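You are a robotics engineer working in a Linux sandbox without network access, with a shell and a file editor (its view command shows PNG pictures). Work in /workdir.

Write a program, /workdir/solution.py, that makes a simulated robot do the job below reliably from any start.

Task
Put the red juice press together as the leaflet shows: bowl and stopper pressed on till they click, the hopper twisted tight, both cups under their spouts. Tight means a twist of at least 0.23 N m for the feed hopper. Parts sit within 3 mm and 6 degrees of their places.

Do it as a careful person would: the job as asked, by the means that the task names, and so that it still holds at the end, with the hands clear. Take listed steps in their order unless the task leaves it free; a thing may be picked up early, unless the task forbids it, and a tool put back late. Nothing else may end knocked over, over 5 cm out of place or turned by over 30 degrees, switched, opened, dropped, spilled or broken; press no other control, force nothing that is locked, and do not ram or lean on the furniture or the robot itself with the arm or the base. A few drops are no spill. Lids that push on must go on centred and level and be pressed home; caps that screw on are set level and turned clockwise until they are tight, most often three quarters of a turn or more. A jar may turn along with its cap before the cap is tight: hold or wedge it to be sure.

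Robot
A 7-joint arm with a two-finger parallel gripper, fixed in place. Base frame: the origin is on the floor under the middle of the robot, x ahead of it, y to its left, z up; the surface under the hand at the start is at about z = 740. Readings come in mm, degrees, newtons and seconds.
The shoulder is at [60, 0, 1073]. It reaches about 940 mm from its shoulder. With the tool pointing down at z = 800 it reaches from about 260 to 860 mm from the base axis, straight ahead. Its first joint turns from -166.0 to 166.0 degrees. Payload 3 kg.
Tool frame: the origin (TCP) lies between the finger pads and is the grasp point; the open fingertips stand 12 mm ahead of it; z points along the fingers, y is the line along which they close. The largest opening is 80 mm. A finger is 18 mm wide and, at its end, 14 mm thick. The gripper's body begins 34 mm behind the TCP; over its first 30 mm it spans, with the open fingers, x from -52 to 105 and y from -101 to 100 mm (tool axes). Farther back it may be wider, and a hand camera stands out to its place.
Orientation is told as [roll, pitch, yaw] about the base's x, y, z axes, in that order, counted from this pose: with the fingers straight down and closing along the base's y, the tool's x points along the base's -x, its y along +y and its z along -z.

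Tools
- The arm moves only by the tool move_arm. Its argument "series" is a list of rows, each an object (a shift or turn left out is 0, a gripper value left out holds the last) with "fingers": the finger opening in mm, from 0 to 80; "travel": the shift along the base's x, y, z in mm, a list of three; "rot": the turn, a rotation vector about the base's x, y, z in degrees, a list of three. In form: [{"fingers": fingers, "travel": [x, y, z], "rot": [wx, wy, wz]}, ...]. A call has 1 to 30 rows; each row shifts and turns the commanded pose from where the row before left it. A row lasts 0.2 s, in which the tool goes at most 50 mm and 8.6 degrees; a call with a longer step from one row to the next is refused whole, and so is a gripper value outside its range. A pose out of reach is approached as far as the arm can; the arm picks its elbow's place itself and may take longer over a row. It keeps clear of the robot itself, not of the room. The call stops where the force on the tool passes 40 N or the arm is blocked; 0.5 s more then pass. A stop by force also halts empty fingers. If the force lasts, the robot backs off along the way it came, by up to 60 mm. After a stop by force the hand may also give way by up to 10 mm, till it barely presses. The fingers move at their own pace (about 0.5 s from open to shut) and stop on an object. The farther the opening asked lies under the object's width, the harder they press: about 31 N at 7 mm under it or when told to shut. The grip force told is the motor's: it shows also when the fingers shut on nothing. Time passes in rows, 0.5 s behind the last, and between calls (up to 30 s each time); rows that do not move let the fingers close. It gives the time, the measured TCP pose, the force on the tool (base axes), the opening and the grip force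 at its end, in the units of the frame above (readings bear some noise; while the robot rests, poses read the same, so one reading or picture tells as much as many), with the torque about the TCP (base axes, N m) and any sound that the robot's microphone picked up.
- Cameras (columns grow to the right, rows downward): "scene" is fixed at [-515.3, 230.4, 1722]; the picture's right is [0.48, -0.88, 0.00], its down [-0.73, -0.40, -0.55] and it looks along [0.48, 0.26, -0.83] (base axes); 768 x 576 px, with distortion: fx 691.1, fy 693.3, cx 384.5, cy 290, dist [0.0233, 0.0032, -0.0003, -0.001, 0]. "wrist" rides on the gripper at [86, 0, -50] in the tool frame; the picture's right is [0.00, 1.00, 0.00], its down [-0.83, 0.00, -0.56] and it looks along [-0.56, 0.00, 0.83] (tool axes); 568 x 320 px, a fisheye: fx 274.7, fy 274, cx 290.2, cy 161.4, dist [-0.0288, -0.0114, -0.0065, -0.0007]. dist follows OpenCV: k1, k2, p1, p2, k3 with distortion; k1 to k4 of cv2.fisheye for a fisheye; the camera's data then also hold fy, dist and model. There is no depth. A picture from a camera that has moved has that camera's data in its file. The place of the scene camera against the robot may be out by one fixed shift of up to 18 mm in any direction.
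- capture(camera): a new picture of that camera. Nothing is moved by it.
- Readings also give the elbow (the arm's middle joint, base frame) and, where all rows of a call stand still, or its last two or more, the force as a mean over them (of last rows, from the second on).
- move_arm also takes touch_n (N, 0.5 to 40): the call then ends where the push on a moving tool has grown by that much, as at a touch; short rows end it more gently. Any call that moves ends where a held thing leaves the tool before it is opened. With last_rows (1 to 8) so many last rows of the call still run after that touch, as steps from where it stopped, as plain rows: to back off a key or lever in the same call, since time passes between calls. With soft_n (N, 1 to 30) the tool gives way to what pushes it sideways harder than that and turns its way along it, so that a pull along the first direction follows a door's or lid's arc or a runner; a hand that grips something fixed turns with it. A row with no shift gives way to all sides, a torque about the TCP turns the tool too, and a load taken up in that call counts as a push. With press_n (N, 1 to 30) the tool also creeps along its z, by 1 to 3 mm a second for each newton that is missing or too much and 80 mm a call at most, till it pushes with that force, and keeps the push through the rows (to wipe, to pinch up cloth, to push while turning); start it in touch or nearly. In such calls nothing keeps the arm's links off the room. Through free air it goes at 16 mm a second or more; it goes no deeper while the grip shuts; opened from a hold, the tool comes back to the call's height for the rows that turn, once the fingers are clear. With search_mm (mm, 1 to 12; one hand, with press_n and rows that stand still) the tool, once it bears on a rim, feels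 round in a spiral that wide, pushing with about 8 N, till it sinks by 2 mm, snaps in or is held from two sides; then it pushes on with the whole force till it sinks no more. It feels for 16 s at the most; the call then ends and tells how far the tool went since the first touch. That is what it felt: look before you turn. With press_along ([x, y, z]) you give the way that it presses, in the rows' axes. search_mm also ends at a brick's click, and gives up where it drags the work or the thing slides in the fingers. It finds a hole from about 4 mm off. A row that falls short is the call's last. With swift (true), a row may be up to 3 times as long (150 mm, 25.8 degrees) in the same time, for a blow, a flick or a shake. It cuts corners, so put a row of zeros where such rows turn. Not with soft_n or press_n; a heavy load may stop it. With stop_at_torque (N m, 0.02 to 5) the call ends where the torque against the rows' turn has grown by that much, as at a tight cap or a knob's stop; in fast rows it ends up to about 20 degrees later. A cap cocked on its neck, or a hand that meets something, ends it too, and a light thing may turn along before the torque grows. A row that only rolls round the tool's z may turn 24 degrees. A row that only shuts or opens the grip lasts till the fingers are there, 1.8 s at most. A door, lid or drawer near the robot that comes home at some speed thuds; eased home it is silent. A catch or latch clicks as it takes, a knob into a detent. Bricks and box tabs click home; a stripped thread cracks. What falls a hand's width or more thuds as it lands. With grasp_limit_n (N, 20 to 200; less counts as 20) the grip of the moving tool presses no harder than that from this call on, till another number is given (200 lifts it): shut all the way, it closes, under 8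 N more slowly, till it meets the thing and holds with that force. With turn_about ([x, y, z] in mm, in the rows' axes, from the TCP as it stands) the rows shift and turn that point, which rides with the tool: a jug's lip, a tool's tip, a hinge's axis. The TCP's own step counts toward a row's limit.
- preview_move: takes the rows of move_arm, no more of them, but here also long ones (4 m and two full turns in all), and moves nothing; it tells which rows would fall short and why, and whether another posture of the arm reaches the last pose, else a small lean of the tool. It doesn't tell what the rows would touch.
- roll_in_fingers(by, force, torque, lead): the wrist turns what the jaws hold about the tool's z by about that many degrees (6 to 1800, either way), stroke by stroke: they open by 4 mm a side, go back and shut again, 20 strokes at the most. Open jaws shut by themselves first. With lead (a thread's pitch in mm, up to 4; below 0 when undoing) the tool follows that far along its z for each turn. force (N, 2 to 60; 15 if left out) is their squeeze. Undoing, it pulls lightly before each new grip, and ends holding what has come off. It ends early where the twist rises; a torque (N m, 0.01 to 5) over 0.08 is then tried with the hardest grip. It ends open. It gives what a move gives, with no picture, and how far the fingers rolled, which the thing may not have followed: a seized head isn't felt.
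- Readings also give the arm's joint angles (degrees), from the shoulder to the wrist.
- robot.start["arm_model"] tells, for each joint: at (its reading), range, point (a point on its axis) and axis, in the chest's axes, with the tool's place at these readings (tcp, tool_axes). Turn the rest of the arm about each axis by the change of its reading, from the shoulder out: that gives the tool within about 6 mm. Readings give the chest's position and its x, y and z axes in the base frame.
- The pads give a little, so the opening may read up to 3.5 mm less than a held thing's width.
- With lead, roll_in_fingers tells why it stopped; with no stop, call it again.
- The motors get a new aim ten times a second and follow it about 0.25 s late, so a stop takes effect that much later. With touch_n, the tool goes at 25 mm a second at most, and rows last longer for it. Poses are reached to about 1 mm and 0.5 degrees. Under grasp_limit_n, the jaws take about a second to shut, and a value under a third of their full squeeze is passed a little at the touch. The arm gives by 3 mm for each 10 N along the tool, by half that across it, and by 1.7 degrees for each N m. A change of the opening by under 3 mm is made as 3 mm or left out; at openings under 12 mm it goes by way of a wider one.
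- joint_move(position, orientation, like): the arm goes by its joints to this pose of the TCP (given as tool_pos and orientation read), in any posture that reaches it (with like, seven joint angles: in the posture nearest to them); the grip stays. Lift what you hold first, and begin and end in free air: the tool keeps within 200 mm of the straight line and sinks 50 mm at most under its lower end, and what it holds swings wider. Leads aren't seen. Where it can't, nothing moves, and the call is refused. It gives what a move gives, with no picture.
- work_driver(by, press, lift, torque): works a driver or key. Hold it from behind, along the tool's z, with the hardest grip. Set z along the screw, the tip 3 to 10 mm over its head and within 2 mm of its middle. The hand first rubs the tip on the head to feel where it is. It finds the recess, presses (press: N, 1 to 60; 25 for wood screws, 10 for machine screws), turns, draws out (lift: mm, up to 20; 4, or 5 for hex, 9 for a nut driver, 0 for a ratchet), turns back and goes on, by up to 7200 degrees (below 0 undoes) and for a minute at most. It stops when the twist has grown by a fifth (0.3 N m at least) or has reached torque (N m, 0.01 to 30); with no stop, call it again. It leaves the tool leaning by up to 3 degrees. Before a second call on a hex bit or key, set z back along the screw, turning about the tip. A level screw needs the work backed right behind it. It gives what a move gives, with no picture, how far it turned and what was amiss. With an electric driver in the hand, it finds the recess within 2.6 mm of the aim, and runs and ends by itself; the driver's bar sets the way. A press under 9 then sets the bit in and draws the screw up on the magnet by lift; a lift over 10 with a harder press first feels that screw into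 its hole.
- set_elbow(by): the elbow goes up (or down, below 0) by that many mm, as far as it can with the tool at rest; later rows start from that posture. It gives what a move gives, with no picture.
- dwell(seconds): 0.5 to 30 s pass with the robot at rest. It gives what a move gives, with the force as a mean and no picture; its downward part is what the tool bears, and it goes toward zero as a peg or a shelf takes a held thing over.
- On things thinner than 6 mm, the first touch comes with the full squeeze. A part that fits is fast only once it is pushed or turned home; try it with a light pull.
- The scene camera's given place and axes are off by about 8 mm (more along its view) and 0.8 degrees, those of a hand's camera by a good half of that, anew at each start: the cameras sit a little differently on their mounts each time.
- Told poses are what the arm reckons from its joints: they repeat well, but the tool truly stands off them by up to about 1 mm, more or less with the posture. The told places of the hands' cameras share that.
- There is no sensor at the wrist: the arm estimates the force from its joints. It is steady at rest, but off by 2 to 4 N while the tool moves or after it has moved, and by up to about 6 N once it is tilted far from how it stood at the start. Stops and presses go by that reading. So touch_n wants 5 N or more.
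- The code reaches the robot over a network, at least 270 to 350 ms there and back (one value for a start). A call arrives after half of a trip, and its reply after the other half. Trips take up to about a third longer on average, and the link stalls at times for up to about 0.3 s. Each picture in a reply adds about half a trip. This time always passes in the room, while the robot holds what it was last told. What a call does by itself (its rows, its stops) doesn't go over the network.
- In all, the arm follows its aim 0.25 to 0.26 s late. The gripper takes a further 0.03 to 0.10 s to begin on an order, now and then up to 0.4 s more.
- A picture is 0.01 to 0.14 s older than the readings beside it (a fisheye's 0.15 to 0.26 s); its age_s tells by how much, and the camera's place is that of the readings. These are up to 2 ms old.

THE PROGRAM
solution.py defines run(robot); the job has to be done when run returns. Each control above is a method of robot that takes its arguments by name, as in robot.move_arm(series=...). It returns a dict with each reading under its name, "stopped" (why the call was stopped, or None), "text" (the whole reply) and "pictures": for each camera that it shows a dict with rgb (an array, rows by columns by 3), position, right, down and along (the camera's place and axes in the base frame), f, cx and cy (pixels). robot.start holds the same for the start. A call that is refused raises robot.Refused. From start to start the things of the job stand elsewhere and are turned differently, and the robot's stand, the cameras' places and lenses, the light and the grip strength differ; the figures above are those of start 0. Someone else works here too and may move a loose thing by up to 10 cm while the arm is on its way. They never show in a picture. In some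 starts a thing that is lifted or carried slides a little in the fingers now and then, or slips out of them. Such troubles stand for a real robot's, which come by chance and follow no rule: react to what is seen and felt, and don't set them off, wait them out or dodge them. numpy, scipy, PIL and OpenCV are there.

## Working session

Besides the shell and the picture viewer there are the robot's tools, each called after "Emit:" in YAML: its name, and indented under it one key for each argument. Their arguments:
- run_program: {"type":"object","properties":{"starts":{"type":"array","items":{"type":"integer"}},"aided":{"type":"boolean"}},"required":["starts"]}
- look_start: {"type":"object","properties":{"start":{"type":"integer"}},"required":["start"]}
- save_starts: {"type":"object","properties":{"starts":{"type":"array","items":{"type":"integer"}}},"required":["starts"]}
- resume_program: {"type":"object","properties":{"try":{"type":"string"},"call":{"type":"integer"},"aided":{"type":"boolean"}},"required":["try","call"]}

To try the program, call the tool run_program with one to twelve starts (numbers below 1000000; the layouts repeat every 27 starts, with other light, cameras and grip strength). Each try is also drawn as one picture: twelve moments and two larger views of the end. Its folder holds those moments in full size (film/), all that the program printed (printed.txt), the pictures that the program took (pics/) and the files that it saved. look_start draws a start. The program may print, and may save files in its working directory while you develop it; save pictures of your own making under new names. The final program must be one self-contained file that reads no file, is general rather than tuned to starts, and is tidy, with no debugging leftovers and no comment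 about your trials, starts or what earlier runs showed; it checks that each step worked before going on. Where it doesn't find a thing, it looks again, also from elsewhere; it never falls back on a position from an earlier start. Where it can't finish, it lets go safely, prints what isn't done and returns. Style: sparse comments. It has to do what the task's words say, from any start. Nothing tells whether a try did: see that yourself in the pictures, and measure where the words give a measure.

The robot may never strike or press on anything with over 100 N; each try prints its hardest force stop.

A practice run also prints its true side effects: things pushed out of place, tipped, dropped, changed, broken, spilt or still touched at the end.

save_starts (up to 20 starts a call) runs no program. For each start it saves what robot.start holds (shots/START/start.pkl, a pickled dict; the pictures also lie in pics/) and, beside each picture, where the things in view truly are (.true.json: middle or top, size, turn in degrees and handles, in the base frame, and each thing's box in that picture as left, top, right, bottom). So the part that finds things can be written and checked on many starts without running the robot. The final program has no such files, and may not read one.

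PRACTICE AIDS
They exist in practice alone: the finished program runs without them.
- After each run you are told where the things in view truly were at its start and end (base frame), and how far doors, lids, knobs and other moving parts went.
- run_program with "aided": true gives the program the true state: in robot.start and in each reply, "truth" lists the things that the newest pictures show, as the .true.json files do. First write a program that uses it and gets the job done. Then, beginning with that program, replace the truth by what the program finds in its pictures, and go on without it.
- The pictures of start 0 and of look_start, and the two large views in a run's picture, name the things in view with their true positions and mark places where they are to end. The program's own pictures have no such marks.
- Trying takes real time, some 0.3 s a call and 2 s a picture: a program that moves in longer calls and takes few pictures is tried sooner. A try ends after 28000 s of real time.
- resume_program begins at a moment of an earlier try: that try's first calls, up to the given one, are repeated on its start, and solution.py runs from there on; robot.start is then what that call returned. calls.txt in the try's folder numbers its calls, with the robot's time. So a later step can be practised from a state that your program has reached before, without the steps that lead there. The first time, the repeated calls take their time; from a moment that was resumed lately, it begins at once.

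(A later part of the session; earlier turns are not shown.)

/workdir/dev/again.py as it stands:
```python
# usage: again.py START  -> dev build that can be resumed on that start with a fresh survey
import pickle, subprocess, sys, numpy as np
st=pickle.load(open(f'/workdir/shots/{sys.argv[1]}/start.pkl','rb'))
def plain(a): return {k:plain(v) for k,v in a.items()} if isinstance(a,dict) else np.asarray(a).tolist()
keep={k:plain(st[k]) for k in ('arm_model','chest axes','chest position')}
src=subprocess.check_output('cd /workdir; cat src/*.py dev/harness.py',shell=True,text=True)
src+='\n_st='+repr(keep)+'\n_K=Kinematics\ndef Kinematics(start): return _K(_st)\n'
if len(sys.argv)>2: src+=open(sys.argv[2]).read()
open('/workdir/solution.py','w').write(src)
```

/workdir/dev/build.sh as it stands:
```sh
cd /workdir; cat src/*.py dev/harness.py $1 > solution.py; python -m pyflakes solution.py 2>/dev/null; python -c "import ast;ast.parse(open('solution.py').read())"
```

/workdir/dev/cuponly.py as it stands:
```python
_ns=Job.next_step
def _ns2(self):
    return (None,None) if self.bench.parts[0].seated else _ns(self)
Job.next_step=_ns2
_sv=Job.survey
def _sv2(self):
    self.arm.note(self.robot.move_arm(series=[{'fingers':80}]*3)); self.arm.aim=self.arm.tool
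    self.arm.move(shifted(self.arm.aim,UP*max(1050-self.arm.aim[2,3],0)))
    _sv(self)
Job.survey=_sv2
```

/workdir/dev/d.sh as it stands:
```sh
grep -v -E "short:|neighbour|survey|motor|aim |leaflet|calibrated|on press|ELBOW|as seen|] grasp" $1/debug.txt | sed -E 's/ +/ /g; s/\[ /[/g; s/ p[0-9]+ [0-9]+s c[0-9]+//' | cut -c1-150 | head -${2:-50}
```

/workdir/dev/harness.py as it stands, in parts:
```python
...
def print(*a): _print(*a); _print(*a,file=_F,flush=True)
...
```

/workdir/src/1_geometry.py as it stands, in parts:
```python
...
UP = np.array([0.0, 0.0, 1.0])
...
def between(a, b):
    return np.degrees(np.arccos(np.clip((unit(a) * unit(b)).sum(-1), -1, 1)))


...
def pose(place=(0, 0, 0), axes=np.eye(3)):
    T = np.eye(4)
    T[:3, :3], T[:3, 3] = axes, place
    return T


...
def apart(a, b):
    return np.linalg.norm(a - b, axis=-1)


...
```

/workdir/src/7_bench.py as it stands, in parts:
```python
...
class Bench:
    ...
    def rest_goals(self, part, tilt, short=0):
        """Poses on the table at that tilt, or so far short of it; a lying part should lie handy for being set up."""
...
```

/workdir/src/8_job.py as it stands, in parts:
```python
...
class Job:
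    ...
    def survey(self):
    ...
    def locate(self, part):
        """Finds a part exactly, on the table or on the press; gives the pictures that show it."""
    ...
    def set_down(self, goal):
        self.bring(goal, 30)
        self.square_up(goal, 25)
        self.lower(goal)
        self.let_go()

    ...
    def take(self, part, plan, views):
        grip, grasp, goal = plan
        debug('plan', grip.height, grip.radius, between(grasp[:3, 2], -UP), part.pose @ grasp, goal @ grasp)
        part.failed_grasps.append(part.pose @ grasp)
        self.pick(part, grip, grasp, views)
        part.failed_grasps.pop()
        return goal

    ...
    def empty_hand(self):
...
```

```bash
cd /workdir; python3 dev/again.py 343 dev/cuponly.py
```

```text
(no output)
```

Emit:
resume_program:
  try: "083_start343"
  call: 112
  aided: true

```text
start 343: the program ran to its end; ended at 459 s after 156 calls; force stops 0; side effects: none; picture: runs/089_start343/film.png
truly, at the start (base frame, mm): juicer motor middle [426.0, 535.0, 804.0], turned -37.0 degrees; juice cup middle [69.0, 563.0, 784.0], turned 127.0 degrees; pulp cup middle [377.0, 235.0, 782.0], turned 7.0 degrees; wiper cage middle [4.0, 736.0, 781.0], turned -67.0 degrees; strainer basket middle [619.0, 185.0, 785.0], turned 121.0 degrees; auger middle [519.0, 347.0, 784.0], turned 88.0 degrees; pusher middle [622.0, 423.0, 788.0], turned 95.0 degrees; juicing bowl middle [258.0, 692.0, 789.0], turned 137.0 degrees; feed hopper middle [724.0, 278.0, 785.0], turned 44.0 degrees; spout stopper middle [170.0, 643.0, 759.0], turned -13.0 degrees
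truly, at the end (base frame, mm): juicer motor middle [370.0, 489.0, 804.0], turned -37.0 degrees; juice cup middle [282.0, 486.0, 788.0], turned 152.0 degrees; pulp cup middle [377.0, 235.0, 782.0], turned 7.0 degrees; wiper cage middle [-10.0, 748.0, 779.0], turned -64.0 degrees; strainer basket middle [619.0, 185.0, 785.0], turned 121.0 degrees; auger middle [519.0, 347.0, 784.0], turned 88.0 degrees; pusher middle [622.0, 423.0, 788.0], turned 95.0 degrees; juicing bowl middle [258.0, 693.0, 789.0], turned 137.0 degrees; feed hopper middle [724.0, 278.0, 785.0], turned 44.0 degrees; spout stopper middle [179.0, 677.0, 759.0], turned -21.0 degrees
juice cup: it slipped out of the fingers
Not done: pulp cup, bowl, wiper cage, strainer, auger, hopper, pusher, stopper
```

```bash
cd /workdir; sh dev/d.sh $(ls -d runs/*_start343 | tail -1) 60
```

```text
 [55] locate juice cup <[48. 645.4 771.7] [-81.4 31.5 -1.7] err[-1.3 0.6 -1.6] tilt 87/88> 0.20
 [55] plan 36 0.00 90.00 <[66.5 675.6 794.6] [-21.9 8.1 12.9]> <[175.5 581.1 797.6] [90. -0. 2.]>
 [60] before grasp juice cup <[48.9 645.2 771.7] [-81.4 31.5 -1.7] err[-0.4 0.5 -1.6] tilt 87/88> 0.31 0.19 [0.9 -0.15 0.05]
 [64] gripped 71.20 [1.9 0.3 -1.1]
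 SLIDE juice cup 68 [-27.6 21.3 99.7] tilt 8 z 788.0
 STOP stopped in row 4: the held thing left the tool; the commanded pose is now the measured one 68
juice cup: it slipped out of the fingers
 [82] search juice cup <[72. 707.5 747.2] [0. 0. -0.] err[-1. 0.5 -0.8] tilt 0/0> 0.31
 [92] locate juice cup <[72.6 707.3 747. ] [0. 0. 0.] err[-0.4 0.3 -1. ] tilt 0/0> 0.37
 [92] plan 49 0.00 10.00 <[72.6 707.3 796. ] [125.5 8.1 5.8]> <[281.3 485.8 799.9] [-6.6 -1.2 -9.9]>
 [97] before grasp juice cup <[72.6 707.1 747. ] [0. 0. 0.] err[-0.4 0.1 -1. ] tilt 0/0> 0.52 0.30 [-0.04 -0.27 -0.04]
 [101] gripped 55.50 [1.9 0.6 -0.1]
 [108] inspect juice cup <[280.9 485.9 783.6] [-0.2 -0.2 -132.2] err[1. 0.1 -1.4] tilt 0/1> 0.44 0.47 [-1.02 0.2 0.98]
 SLIDE juice cup 110 [0.4 -0.3 7.4] tilt 0 z 788.0
 [110] lowered 6.51 [-0.9 -0.7 4.1] True
 [111] lowered 6.51 [-1.5 0.2 3.2] True
 [113] lowered 6.81 [-1.9 -0.6 -0.4] True
 [115] lowered 7.01 [0.6 0.3 1.2] True
 [117] lowered 6.61 [-1. 1. 1.1] True
 [119] lowered 6.71 [-2.4 1.8 1.2] True
 [121] lowered 6.41 [-2.3 -1.2 1.6] True
 [123] lowered 6.71 [-3.6 -0.2 0.6] True
 [125] lowered 6.91 [-4.6 0.1 1.6] True
 [127] lowered 12.41 [1.8 -0.3 1.8] True
 [129] lowered 12.41 [-1.7 -0.7 -0.3] True
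 [131] lowered 12.61 [-1.6 1.2 0.4] True
 [133] lowered 13.61 [-1.3 -0.5 1.4] True
 [135] lowered 6.81 [-3.3 4.7 1.4] True
 [141] inspect juice cup <[282.3 485.4 775.2] [0.5 -0.3 -132.2] err[0. 0.5 -1.8] tilt 0/0> 0.26 0.50 [1.29 -0.08 -7.32]
 [143] lowered -0.61 [-1.4 -1. -0.3] True
 [143] inserted juice cup <[282.6 486. 750.3] [0.1 -0. -132.2] err[0.5 -0. -1.7] tilt 0/1> -0.61
 [155] verify juice cup <[280.5 486.2 750.3] [0. 0.3 -36.6] err[-1.4 0.1 -1.7] tilt 0/0> 0.33 True
Not done: pulp cup, bowl, wiper cage, strainer, auger, hopper, pusher, stopper
```

```bash
cd /workdir; sed -n 58,64p runs/089_start343/trace.txt | cut -c1-230; grep -E "^6[2-9] " runs/089_start343/trace.txt | cut -c1-230; cat > dev/endtest.py <<'E'
def _assemble(self):
    self.survey(); b=self.bench
    for part in b.parts[:2]:
        grips=part.grips; holds=list(part.holds)
        for k in range(5):
            try:
                if self.held: self.empty_hand()
                views=self.locate(part)
                lying=between(part.pose[:3,2],UP)>60
                part.holds=[h for h in holds if isinstance(h[0],EndGrip)==lying]
                goals=b.rest_goals(part,88)
                far=[g for g in goals if apart(g[0][:2,3],part.pose[:2,3])>120]
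                plan=b.plan(part,far,60) or b.plan(part,goals,60)
                if plan is None: print('no plan'); continue
                self.set_down(self.take(part,plan,views))
            except Trouble as t: print(part.name,t)
Job.assemble=_assemble
E
sh dev/build.sh dev/endtest.py
```

```text
116 move_arm {} [1.9 1.1 5. ] t394.6 [282.2, 486.7, 811.9] [0.2, -10.1, -6.8] F [-0.6, -1.1, -0.9] [-0.1, -0.25, -0.03] o 56.3 J [96, 27, -27, 132, 5, 22, 74] ce cup [282.0, 486.0, 793.0] 152.0/0 g bowl [258.0, 693.0, 789.0] 137.0
117 move_arm {'touch_n': 6} [  0.   0. -24.] t396.2 [282.2, 486.4, 806.5] [0.2, -10.1, -6.8] F [-1.0, 1.0, 1.1] [-0.16, -0.11, 0.13] o 56.3 J [95, 28, -26, 132, 5, 21, 74] ce cup [283.0, 486.0, 788.0] 152.0/0 g bowl [258.0, 693.0,
118 move_arm {} [-1.3 -2.3  5. ] t397.7 [281.2, 484.8, 811.9] [0.1, -10.1, -6.8] F [0.1, -0.1, -0.7] [-0.1, 0.08, -0.02] o 56.3 J [96, 26, -27, 132, 5, 22, 74] ce cup [282.0, 485.0, 793.0] 152.0/0 g bowl [258.0, 693.0, 789.0] 137.
119 move_arm {'touch_n': 6} [  0.    0.  -23.6] t399.3 [281.7, 485.1, 806.6] [0.1, -10.1, -6.7] F [-2.4, 1.8, 1.2] [-0.2, -0.28, 0.06] o 56.3 J [95, 27, -26, 132, 5, 21, 74] ce cup [282.0, 485.0, 788.0] 152.0/0 g bowl [258.0, 693.
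120 move_arm {} [0.  2.3 5. ] t400.8 [280.8, 486.0, 811.3] [-0.1, -10.1, -6.7] F [-2.1, 0.1, -1.1] [-0.1, -0.34, -0.02] o 56.3 J [96, 27, -27, 132, 5, 22, 74] ce cup [281.0, 486.0, 793.0] 152.0/0 g bowl [258.0, 693.0, 789.0] 137.0
121 move_arm {'touch_n': 6} [  0.    0.  -23.7] t402.4 [281.4, 487.0, 806.3] [0.0, -10.1, -6.7] F [-2.3, -1.2, 1.6] [-0.28, -0.3, 0.0] o 56.3 J [95, 28, -26, 132, 5, 22, 74] ce cup [282.0, 486.0, 788.0] 152.0/0 g bowl [258.0, 693.
122 move_arm {} [ 1.3 -2.3  5. ] t404.0 [282.0, 484.7, 811.9] [0.1, -10.1, -6.7] F [-0.6, 0.1, 1.0] [-0.01, -0.07, -0.05] o 56.3 J [95, 26, -26, 132, 4, 22, 74] ce cup [282.0, 485.0, 793.0] 152.0/0 g bowl [258.0, 693.0, 789.0] 137
62 move_arm {'touch_n': 6} [ -8.5   5.1 -36.7] t302.9 [66.7, 675.6, 794.1] [2.7, 14.6, -21.3] F [2.5, -0.5, -1.4] [-0.1, 0.15, 0.21] o 79.8 J [93, 42, -5, 101, 31, 32, 86] ce cup [63.0, 678.0, 775.0] -26.0/88 g bowl [258.0, 693.0,
63 move_arm {} [0 0 0] t304.6 [66.6, 675.5, 794.3] [2.7, 14.6, -21.3] F [2.0, 0.1, -1.0] [-0.18, 0.1, 0.2] o 71.2 J [93, 42, -5, 101, 31, 32, 86] ce cup [63.0, 678.0, 775.0] -26.0/88 g bowl [258.0, 693.0, 789.0] 137.0/0 topper [17
64 move_arm {} [0 0 0] t305.8 [66.6, 675.5, 794.3] [2.7, 14.6, -21.3] F [1.9, 0.3, -1.1] [-0.23, 0.09, 0.2] o 71.2 J [93, 42, -5, 101, 31, 32, 86] ce cup [63.0, 678.0, 775.0] -26.0/88 g bowl [258.0, 693.0, 789.0] 137.0/0 topper [1
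66 move_arm {} [ 0.  0. 25.] t308.0 [66.2, 675.0, 818.9] [2.7, 14.6, -21.3] F [0.3, -1.1, -1.8] [-0.13, 0.07, -0.1] o 71.2 J [93, 39, -6, 102, 30, 34, 87] ce cup [62.0, 678.0, 800.0] -25.0/88 g bowl [258.0, 693.0, 789.0] 137.0/0 t
68 move_arm {} [ 0.  0. 90.] t310.8 [66.5, 675.3, 909.2] [2.7, 14.8, -21.2] F [0.5, -0.2, -0.4] [-0.11, 0.15, -0.01] o 0.0 J [94, 30, -8, 103, 26, 42, 91] ce cup [73.0, 702.0, 788.0] -75.0/8 g bowl [258.0, 693.0, 789.0] 137.0/0 to
69 move_arm {} [0 0 0] t312.3 [66.2, 675.7, 909.4] [2.7, 14.9, -21.2] F [0.8, 0.7, 0.1] [-0.28, -0.12, 0.04] o 80.0 J [94, 30, -8, 103, 26, 42, 91] ce cup [73.0, 707.0, 784.0] -76.0/0 g bowl [258.0, 693.0, 789.0] 137.0/0 topper [1
```

Emit:
run_program:
  starts: [3,21]
  aided: true

```text
start 3: the program ran to its end; ended at 618 s after 348 calls; force stops 0; side effects: none; picture: runs/090_start3/film.png
truly, at the start (base frame, mm): juicer motor middle [406.0, 580.0, 804.0], turned -42.0 degrees; juice cup middle [67.0, 579.0, 784.0], turned -118.0 degrees; pulp cup middle [429.0, 174.0, 782.0], turned -137.0 degrees; wiper cage middle [-6.0, 772.0, 782.0], turned -62.0 degrees; strainer basket middle [631.0, 172.0, 785.0], turned 58.0 degrees; auger middle [524.0, 334.0, 784.0], turned 106.0 degrees; pusher middle [561.0, 420.0, 788.0], turned -42.0 degrees; juicing bowl middle [232.0, 794.0, 789.0], turned 63.0 degrees; feed hopper middle [673.0, 372.0, 785.0], turned -43.0 degrees; spout stopper middle [104.0, 745.0, 759.0], turned 168.0 degrees
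truly, at the end (base frame, mm): juicer motor middle [406.0, 580.0, 804.0], turned -42.0 degrees; juice cup middle [179.0, 530.0, 767.0], turned -146.0 degrees; pulp cup middle [66.0, 575.0, 775.0], turned 93.0 degrees; wiper cage middle [-6.0, 772.0, 782.0], turned -62.0 degrees; strainer basket middle [631.0, 172.0, 785.0], turned 58.0 degrees; auger middle [524.0, 334.0, 784.0], turned 107.0 degrees; pusher middle [561.0, 420.0, 788.0], turned -42.0 degrees; juicing bowl middle [232.0, 794.0, 789.0], turned 63.0 degrees; feed hopper middle [673.0, 372.0, 785.0], turned -43.0 degrees; spout stopper middle [104.0, 745.0, 759.0], turned 168.0 degrees
Not done: juice cup, pulp cup, bowl, wiper cage, strainer, auger, hopper, pusher, stopper

start 21: the program ran to its end; ended at 640 s after 340 calls; force stops 0; side effects: none; picture: runs/090_start21/film.png
truly, at the start (base frame, mm): juicer motor middle [442.0, 556.0, 804.0], turned 136.0 degrees; juice cup middle [48.0, 543.0, 781.0], turned -102.0 degrees; pulp cup middle [454.0, 180.0, 784.0], turned 130.0 degrees; wiper cage middle [146.0, 623.0, 782.0], turned -55.0 degrees; strainer basket middle [606.0, 163.0, 785.0], turned 14.0 degrees; auger middle [447.0, 302.0, 784.0], turned 7.0 degrees; pusher middle [565.0, 370.0, 788.0], turned -40.0 degrees; juicing bowl middle [218.0, 748.0, 789.0], turned -45.0 degrees; feed hopper middle [756.0, 268.0, 785.0], turned 166.0 degrees; spout stopper middle [275.0, 629.0, 759.0], turned 105.0 degrees; white draining board middle [581.0, 280.0, 744.0], turned -42.0 degrees
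truly, at the end (base frame, mm): juicer motor middle [442.0, 556.0, 804.0], turned 136.0 degrees; juice cup middle [624.0, 355.0, 775.0], turned -48.0 degrees; pulp cup middle [213.0, 467.0, 767.0], turned 120.0 degrees; wiper cage middle [146.0, 623.0, 782.0], turned -55.0 degrees; strainer basket middle [606.0, 163.0, 785.0], turned 14.0 degrees; auger middle [447.0, 302.0, 784.0], turned 7.0 degrees; pusher middle [565.0, 370.0, 788.0], turned -40.0 degrees; juicing bowl middle [218.0, 748.0, 789.0], turned -45.0 degrees; feed hopper middle [756.0, 268.0, 785.0], turned 166.0 degrees; spout stopper middle [275.0, 629.0, 759.0], turned 105.0 degrees
juice cup the grasp did not take
Not done: juice cup, pulp cup, bowl, wiper cage, strainer, auger, hopper, pusher, stopper
```

```bash
cd /workdir; for s in 3 21; do sh dev/d.sh $(ls -d runs/*_start$s | tail -1) 90 | grep -v "before grasp"; done
```

```text
 [53] locate juice cup <[66.8 578.3 747.8] [-0. 0. 0.] err[-0.2 -0.7 -0.2] tilt 0/0> 0.40
 [53] plan 57 0.00 40.00 <[66.8 578.3 804.8] [153.2 18. 35.7]> <[189. 547.5 776.4] [60. -41.6 24. ]>
 [62] gripped 56.40 [1.1 -0.7 0. ]
 [69] inspect juice cup <[160.9 498.5 803.2] [-92.7 -27.7 -72.6] err[-0.1 -0.4 0.4] tilt 88/88> 0.21 0.25 [0.63 -0.67 -1.77]
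 [71] lowered -6.20 [1.2 -0.6 2.7] True
 [83] locate juice cup <[157.8 499.3 764.5] [-75.2 43.1 0.3] err[-0.4 -0.5 -0.4] tilt 87/88> 0.22
 [83] plan 36 0.00 90.00 <[175. 529.4 788.5] [150.3 2.9 -1.7]> <[66.9 578.7 797.4] [-0. -2. 0.]>
 [92] gripped 71.60 [0.6 0.2 0.5]
 [99] inspect juice cup <[67.8 613.9 802.8] [29.4 108.3 -112.1] err[0.6 -1. -1. ] tilt 88/89> 0.24 0.26 [0.63 -0.01 -1. ]
 [101] lowered 0.24 [1.3 0.8 1.8] True
 [113] locate juice cup <[68.8 613.8 772.6] [87.7 0. 0. ] err[0.8 -1.1 -1. ] tilt 88/88> 0.15
 [113] plan 36 0.00 90.00 <[74.5 578.7 795.3] [179.7 -2.2 15. ]> <[178.5 528.6 797.6] [-0. 2. -0.]>
 [122] gripped 71.60 [0. 0.6 1.1]
 [129] inspect juice cup <[179.2 493.7 803.5] [-15.1 -116.8 -121.5] err[-0.9 -0.3 -1. ] tilt 88/88> 0.23 0.27 [1.92 0.08 -0.51]
 [131] lowered -8.30 [0.7 -2.1 5.6] False
 [144] locate juice cup <[198.8 493.7 765.4] [-86.6 0.7 -0.6] err[0.3 -0.4 0.5] tilt 87/88> 0.18
 [144] plan 36 0.00 90.00 <[199.3 528.3 789.5] [-0.8 3.4 -0.1]> <[67.7 578. 797.6] [90. -0. 2.]>
 [154] gripped 71.60 [-0.2 -0.3 0.2]
 [161] inspect juice cup <[102.9 578.7 803.4] [-67.7 -67.6 70. ] err[-1. -0.1 -0.3] tilt 88/89> 0.24 0.25 [-0.02 0.67 -1.12]
 [163] lowered 0.37 [-0.2 -0.6 0.9] True
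 [175] locate juice cup <[103.8 581.9 772.4] [-0.4 -87.1 -0.3] err[-0.1 -0.8 -0.7] tilt 87/88> 0.21
 [175] plan 36 0.00 90.00 <[69. 582.2 796.2] [89.5 0. 2.9]> <[178.9 528.7 797.6] [30. 1.7 1. ]>
 [184] gripped 71.60 [0.2 0.6 0.2]
 [191] inspect juice cup <[195.9 498.1 802.5] [-46.2 -78.9 -47.3] err[0.1 -0.6 -0.2] tilt 88/89> 0.27 0.28 [0.02 -0.14 0.42]
 [193] lowered -7.32 [1.1 -0.7 0.7] True
 [205] locate pulp cup <[435. 182.9 747. ] [14.5 -13. 0.2] err[-2. -0.1 -1.1] tilt 19/20> 0.44
 [205] plan 57 0.00 50.00 <[422.3 168.7 800.7] [-131.6 -22.8 20.3]> <[399. 266.2 776.4] [-60. 32.9 19. ]>
 [214] gripped 56.10 [0.5 1.3 0.6]
 [222] inspect pulp cup <[369.9 315.8 804.2] [92.6 -9.7 56.1] err[-2.2 0.5 -1.7] tilt 88/88> 0.75 0.78 [0.06 0.07 -0.53]
 [224] lowered -0.82 [0.1 0.6 1.8] True
 [236] locate pulp cup <[372.5 316.1 770.1] [74.8 43.6 0.4] err[-2.3 -0.9 -2.8] tilt 87/87> 0.49
 [236] plan 36 0.00 90.00 <[395. 289.1 793.5] [30. -10.5 11.3]> <[429.2 172.5 797.4] [-60. -1. 1.7]>
 [245] gripped 71.60 [-0.8 0.5 -0.6]
 SLIDE pulp cup 251 [0.3 2.9 -0.1] tilt 89 z 808.0
 [252] inspect pulp cup <[460.7 189.4 802.9] [86.3 -35.6 -59.2] err[-1.4 -1.5 -2.8] tilt 88/89> 0.68 0.74 [0. -0.24 0.42]
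 [254] lowered -2.77 [-0.9 -1.4 0.8] True
 [266] locate pulp cup <[454.9 190.9 774.9] [60.1 -42. 72.5] err[-2.1 0.9 -2. ] tilt 96/97> 0.53
 [266] plan 36 0.00 90.00 <[419. 176.7 792.1] [119.3 -9.9 -12.8]> <[67.7 578. 797.6] [90. 0. 2.]>
 [275] gripped 71.60 [0.8 0.1 -1.9]
 [282] inspect pulp cup <[103. 578. 804.] [34.6 -83. -35.8] err[-0. -0.1 -0.8] tilt 88/88> 0.65 0.66 [-0.12 0.14 -0.13]
 SLIDE pulp cup 284 [-1.9 1.3 1.3] tilt 88 z 775.0
 [284] lowered -0.30 [0. 0.8 2.3] True
 [297] locate pulp cup <[101.8 575.8 772.3] [0.6 -87.6 0.6] err[-0.2 -0.7 -1.2] tilt 88/88> 0.31
 [297] plan 36 0.00 90.00 <[66.8 575.3 795.8] [90.7 -0. 2.4]> <[429.2 172.5 797.6] [120. -1. 1.7]>
 [306] gripped 71.60 [0.7 -0.1 -0.5]
 [313] inspect pulp cup <[458.2 190.2 804.3] [23. -85.7 24. ] err[-1.9 0.2 -1.4] tilt 88/88> 0.70 0.75 [-0.43 0.33 -0.01]
 [315] lowered -1.61 [-0.6 -0.2 2. ] True
 [327] locate pulp cup <[454.9 184.6 774.4] [59.9 -41.8 72.6] err[-1.1 -0.2 -1.5] tilt 96/97> 0.66
 [327] plan 36 0.00 90.00 <[419. 170.6 791.6] [119.1 -10. -12.8]> <[67.7 578. 797.6] [90. 0. 2.]>
 [336] gripped 71.60 [0.1 -0.2 1.7]
 [343] inspect pulp cup <[102.7 578.9 803.5] [34.4 -83.1 -35.6] err[-0.3 -0.1 -1.3] tilt 88/88> 0.68 0.70 [-0.05 -0.19 -0.01]
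 [345] lowered -1.00 [1.2 0.8 3. ] True
Not done: juice cup, pulp cup, bowl, wiper cage, strainer, auger, hopper, pusher, stopper
 [53] locate juice cup <[53.2 549.1 744.1] [10. -9.6 0. ] err[-0.7 -0.2 -1.9] tilt 14/14> 0.30
 [53] plan 57 0.00 40.00 <[43.8 539.2 799.5] [-175.2 7.7 30.5]> <[299.1 372.4 776.4] [150. -24. -41.6]>
 [62] gripped 55.50 [0.3 -0.8 1.8]
 [69] inspect juice cup <[346.9 344. 800.9] [-21.3 -84.8 -24.8] err[0.7 -1.3 -1.9] tilt 87/88> 0.20 0.26 [0.13 0.36 -1.84]
 [71] lowered -9.85 [-1. -2.8 -0.8] True
 [83] locate juice cup <[351.3 355.9 762.2] [-42.3 -75.6 1.1] err[-1.3 0. -2.7] tilt 87/88> 0.15
 [83] plan 36 0.00 90.00 <[323.6 377.4 785.5] [61.9 -11.6 10.1]> <[596.6 291.5 797.6] [-60. 1. -1.7]>
 [92] gripped 71.50 [-0.7 -1.3 -0.3]
 [99] inspect juice cup <[565.8 272.8 803.4] [-106.2 -14. -102.6] err[0. -0.3 -2.3] tilt 88/89> 0.29 0.30 [0.09 0.02 0.32]
 [101] lowered -1.76 [-0.3 -1.4 1. ] True
 [113] locate juice cup <[562.9 277.8 771.5] [-42.7 75.9 -0.9] err[-0.6 1.2 -1.7] tilt 87/88> 0.16
 [113] plan 36 0.00 90.00 <[593.4 294.6 795.2] [-61.2 1.4 -2.5]> <[213. 467.3 797.6] [120. -1. 1.7]>
 [123] gripped 71.50 [0.6 -2.9 -0.8]
 [130] inspect juice cup <[242.3 484.8 804.3] [-108.1 -62.5 129.4] err[0.1 -1.1 -1.4] tilt 88/88> 0.28 0.31 [-0.36 0.4 -1.19]
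 [132] lowered -9.20 [-0.2 -1.7 -1.4] True
 [144] locate juice cup <[243.9 484. 763.5] [44. -74.8 0.7] err[-1. 0.5 -1.5] tilt 87/88> 0.16
 [144] plan 36 0.00 90.00 <[214.1 466.2 787.5] [120.9 -1.7 2.8]> <[596.6 291.5 797.6] [-60. 1. -1.7]>
 [153] gripped 71.50 [-0.9 -2. 0.5]
 [160] inspect juice cup <[565.5 275.2 803.7] [108.2 62.2 129.7] err[0.6 -0.9 -2. ] tilt 88/88> 0.30 0.30 [0.06 0.06 -0.11]
 [162] lowered -1.84 [-1.9 -2.5 -2.1] True
 [174] locate juice cup <[573.4 261.5 770.2] [-42.2 75.9 -1.2] err[0. 0.5 -2.8] tilt 87/88> 0.15
 [174] plan 36 0.00 90.00 <[604. 278. 794.2] [118.3 1.5 -2.8]> <[212.7 467.5 797.4] [-30. -1.7 1. ]>
 [183] gripped 54.00 [1.1 -1.4 -1.3]
juice cup the grasp did not take
 [195] locate pulp cup <[453.2 179.6 746.5] [0. -0. 0.] err[-0.8 -0.4 -1.5] tilt 0/0> 0.34
 [195] plan 64 0.00 40.00 <[453.2 179.6 810.5] [-140.4 -25.5 30.8]> <[293.1 375.9 776.6] [150. -24. -41.6]>
 [206] gripped 57.00 [-0.7 -1.9 0.5]
 [213] inspect pulp cup <[345.3 344.9 804. ] [7.6 -93. -54.9] err[-0.7 0.1 -2.1] tilt 89/88> 0.47 0.72 [-1.25 0.12 -0.64]
 [215] lowered -9.98 [-0.7 -2.2 3. ] False
 [228] locate pulp cup <[348.9 346. 763.1] [-44.2 -75. -0.7] err[-0.9 -0.5 -2. ] tilt 87/88> 0.24
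 [228] plan 36 0.00 90.00 <[322. 368.9 786.2] [59.4 -11.4 10.2]> <[453.4 181.2 797.6] [120. -1. 1.7]>
 [237] gripped 71.50 [0.3 -2.2 -1. ]
 [244] inspect pulp cup <[483.2 199.4 805.3] [12.1 -89.2 35.7] err[-0.9 0.3 -2.5] tilt 88/89> 0.62 0.73 [-0.64 0.52 -0.17]
 [246] lowered -2.50 [-1.7 -1. 0.4] True
 [258] locate pulp cup <[485.3 197.2 770.8] [44.2 -75.7 0.4] err[-0.7 -0.1 -2.8] tilt 88/88> 0.48
 [258] plan 36 0.00 90.00 <[455.1 179.3 794.2] [120.6 -1.2 2. ]> <[213. 467.3 797.6] [120. -1. 1.7]>
 [267] gripped 71.20 [-2.1 -2.1 -0.6]
 [274] inspect pulp cup <[242.7 485. 804.3] [44. -76.3 -0.3] err[-0.5 0.1 -2.5] tilt 88/89> 0.55 0.61 [-0.37 0.56 0.13]
 [276] lowered -10.41 [-1.3 -3.1 -1. ] True
 [289] locate pulp cup <[242.9 483.8 762.4] [43. -75.2 -0.3] err[-0.3 -0.9 -2.5] tilt 87/88> 0.23
 [289] plan 36 0.00 90.00 <[212.8 466.7 786.4] [119.6 -1.6 2.9]> <[453.4 181.2 797.6] [120. -1. 1.7]>
 [298] gripped 71.50 [0.1 -1.7 -0.8]
 [305] inspect pulp cup <[484. 199. 804.4] [43.9 -76.6 0.1] err[-1.2 0.1 -2.5] tilt 88/89> 0.57 0.68 [-0.65 0.68 -0.35]
 [307] lowered -3.04 [-0.3 -3.1 -0.8] True
 [319] locate pulp cup <[484.2 198.6 770.2] [43.4 -75.5 -0.1] err[-0.9 -0.3 -3. ] tilt 87/88> 0.43
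 [319] plan 36 0.00 90.00 <[454. 181.2 794. ] [119.8 -1.4 2.5]> <[213. 467.3 797.6] [120. -1. 1.7]>
 [328] gripped 71.20 [-0.2 -2.6 0.2]
 [335] inspect pulp cup <[243.2 484.9 804.1] [43.9 -76. -0.1] err[-1. -0.1 -2.5] tilt 88/88> 0.55 0.61 [-0.51 0.73 0.03]
 [337] lowered -10.14 [-0.1 -2. -0.3] True
Not done: juice cup, pulp cup, bowl, wiper cage, strainer, auger, hopper, pusher, stopper
```

```bash
cd /workdir; for i in 1 3 5 7 8; do echo part $i; OMP_NUM_THREADS=1 timeout 200 python3 dev/t43.py $i | cut -c1-220 | head -14; done
```

```text
part 1
[((False, 'end'), 2), ((False, 'lying'), 35), ((False, 'up'), 35), ((True, 'end'), 14), ((True, 'lying'), 16), ((True, 'up'), 6)]
part 3
[((False, 'NONE'), 19), ((False, 'lying'), 32), ((False, 'up'), 43), ((True, 'NONE'), 5), ((True, 'lying'), 3), ((True, 'up'), 6)]
(True, 'NONE', 'stopper', 2, [296.0, 719.0, 799.0], 115)
(True, 'NONE', 'juice cup', 2, [418.0, 726.0, 799.0], 301)
(False, 'NONE', 'stopper', 3, [150.0, 688.0, 799.0], 264)
(False, 'NONE', 'stopper', 6, [22.0, 701.0, 799.0], 283)
(False, 'NONE', 'stopper', 6, [75.0, 672.0, 799.0], 273)
(False, 'NONE', 'stopper', 8, [200.0, 695.0, 799.0], 67)
(False, 'NONE', 'stopper', 9, [235.0, 695.0, 799.0], 101)
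(False, 'NONE', 'motor', 9, [336.0, 802.0, 799.0], 318)
(True, 'NONE', 'stopper', 9, [157.0, 657.0, 799.0], 285)
(False, 'NONE', 'motor', 10, [261.0, 731.0, 799.0], 303)
(False, 'NONE', 'stopper', 11, [95.0, 743.0, 799.0], 323)
(False, 'NONE', 'stopper', 12, [233.0, 742.0, 799.0], 65)
(False, 'NONE', 'motor', 12, [345.0, 823.0, 799.0], 341)
part 5
[((False, 'NONE'), 2), ((False, 'lying'), 7), ((False, 'seat'), 34), ((False, 'up'), 31), ((True, 'NONE'), 10), ((True, 'lying'), 9), ((True, 'seat'), 9), ((True, 'up'), 6)]
(True, 'NONE', 'motor', 2, [559.0, 533.0, 784.0], 33)
(True, 'NONE', 'pusher', 2, [681.0, 499.0, 782.0], 245)
(True, 'NONE', 'pulp cup', 7, [152.0, 526.0, 784.0], 81)
(True, 'NONE', 'juice cup', 8, [525.0, 458.0, 784.0], 67)
(True, 'NONE', 'juice cup', 8, [516.0, 438.0, 784.0], 65)
(False, 'NONE', 'pulp cup', 9, [380.0, 443.0, 784.0], 23)
(True, 'NONE', 'pulp cup', 9, [429.0, 513.0, 783.0], 116)
(True, 'NONE', 'pulp cup', 12, [605.0, 451.0, 784.0], 65)
(True, 'NONE', 'pusher', 15, [448.0, 411.0, 782.0], 282)
(True, 'NONE', 'motor', 16, [486.0, 392.0, 784.0], 58)
(False, 'NONE', 'pulp cup', 18, [514.0, 432.0, 784.0], 45)
(True, 'NONE', 'motor', 21, [461.0, 452.0, 784.0], 32)
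part 7
[((False, 'NONE'), 3), ((False, 'lying'), 30), ((False, 'seat'), 19), ((False, 'up'), 34), ((True, 'NONE'), 10), ((True, 'lying'), 9), ((True, 'seat'), 2), ((True, 'up'), 1)]
(True, 'NONE', 'motor', 2, [534.0, 516.0, 774.0], 38)
(True, 'NONE', 'motor', 4, [475.0, -486.0, 774.0], 338)
(True, 'NONE', 'motor', 4, [477.0, -489.0, 774.0], 347)
(True, 'NONE', 'motor', 5, [630.0, 88.0, 774.0], 7)
(True, 'NONE', 'motor', 7, [131.0, 586.0, 774.0], 92)
(True, 'NONE', 'pulp cup', 8, [530.0, 505.0, 774.0], 39)
(True, 'NONE', 'pulp cup', 8, [539.0, 499.0, 774.0], 67)
(False, 'NONE', 'motor', 8, [539.0, 485.0, 774.0], 65)
(True, 'NONE', 'pulp cup', 11, [321.0, 520.0, 774.0], 46)
(True, 'NONE', 'motor', 12, [636.0, 522.0, 774.0], 65)
(False, 'NONE', 'motor', 13, [635.0, 590.0, 774.0], 1)
(True, 'NONE', 'motor', 21, [483.0, 474.0, 774.0], 32)
(False, 'NONE', 'motor', 25, [534.0, 428.0, 774.0], 50)
part 8
[((False, 'NONE'), 21), ((False, 'lying'), 33), ((False, 'up'), 39), ((True, 'NONE'), 15)]
(False, 'NONE', 'motor', 0, [-39.0, 542.0, 757.0], 6)
(False, 'NONE', 'motor', 0, [-34.0, 542.0, 757.0], 10)
(False, 'NONE', 'motor', 0, [-39.0, 482.0, 757.0], 138)
(False, 'NONE', 'motor', 1, [352.0, 548.0, 757.0], 94)
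(True, 'NONE', 'motor', 1, [529.0, 493.0, 757.0], 224)
(True, 'NONE', 'motor', 2, [431.0, 665.0, 757.0], 156)
(False, 'NONE', 'motor', 2, [442.0, 694.0, 757.0], 246)
(True, 'NONE', 'motor', 3, [301.0, 622.0, 757.0], 233)
(True, 'NONE', 'motor', 4, [579.0, -289.0, 757.0], 155)
(False, 'NONE', 'motor', 5, [532.0, 313.0, 757.0], 200)
(True, 'NONE', 'motor', 6, [343.0, 543.0, 757.0], 245)
(False, 'NONE', 'motor', 8, [347.0, 552.0, 757.0], 284)
(False, 'NONE', 'motor', 8, [293.0, 576.0, 757.0], 67)
```

```bash
cd /workdir; cat runs/*/printed.txt | grep -E "slipped|slides|slid too|cannot take|not found" | sort | uniq -c | sort -rn | head -30; ls -d runs/*_start* | wc -l
```

```text
     57 stopper: the hand cannot take it where it is
     48 juice cup: it was not found
     41 juice cup: the hand cannot take it where it is
     37 stopper: it was not found
     18 stopper: it slipped out of the fingers
     17 pulp cup: it was not found
     17 bowl: it was not found
      9 juice cup: it slipped out of the fingers
      8 pusher: it slipped out of the fingers
      6 pulp cup: it slipped out of the fingers
      5 auger: it slipped out of the fingers
      2 pusher: it was not found
      2 hopper: it slipped out of the fingers
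      1 stopper: it slides in the fingers
      1 pulp cup: it slides in the fingers
      1 juice cup: it slides in the fingers
      1     _st={"arm_model": {"at": [41.11, -20.07, 0.13, 134.17, 0.05, 65.91, 41.21], "range": [[-164.0, 164.0], [-99.0, 99.0], [-164.0, 164.0], [6.0, 174.0], [-164.0, 164.0], [-33.0, 179.0], [-209.0, 119.0]], "point": [[60.0, 0.0, 0.0], [60.0, 0.0, 0.0], [-21.7, -71.3, 296.8], [36.6, -20.2, 325.1], [325.5, 233.0, 243.7], [325.5, 233.0, 243.7], [391.7, 291.0, 136.6]], "axis": [[0.0, 0.0, 1.0], [-0.6575, 0.7534, 0.0], [-0.2586, -0.2257, 0.9393], [-0.6592, 0.752, -0.0008], [0.6867, 0.6015, -0.4083], [-0.6589, 0.7522, 0.0], [-0.0001, 0.0, -1.0]], "slides": [false, false, false, false, false, false, false], "tcp": [391.7, 291.0, 36.6], "tool_axes": [[-1.0, 0.0, 0.0001], [0.0, 1.0, 0.0], [-0.0001, 0.0, -1.0]]}, "chest axes": [[1.0, 0.0002, 0.0], [-0.0002, 1.0, 0.0], [0.0, 0.0, 1.0]], "chest position": [0.2, 0.1, 1073.0]}
201
```

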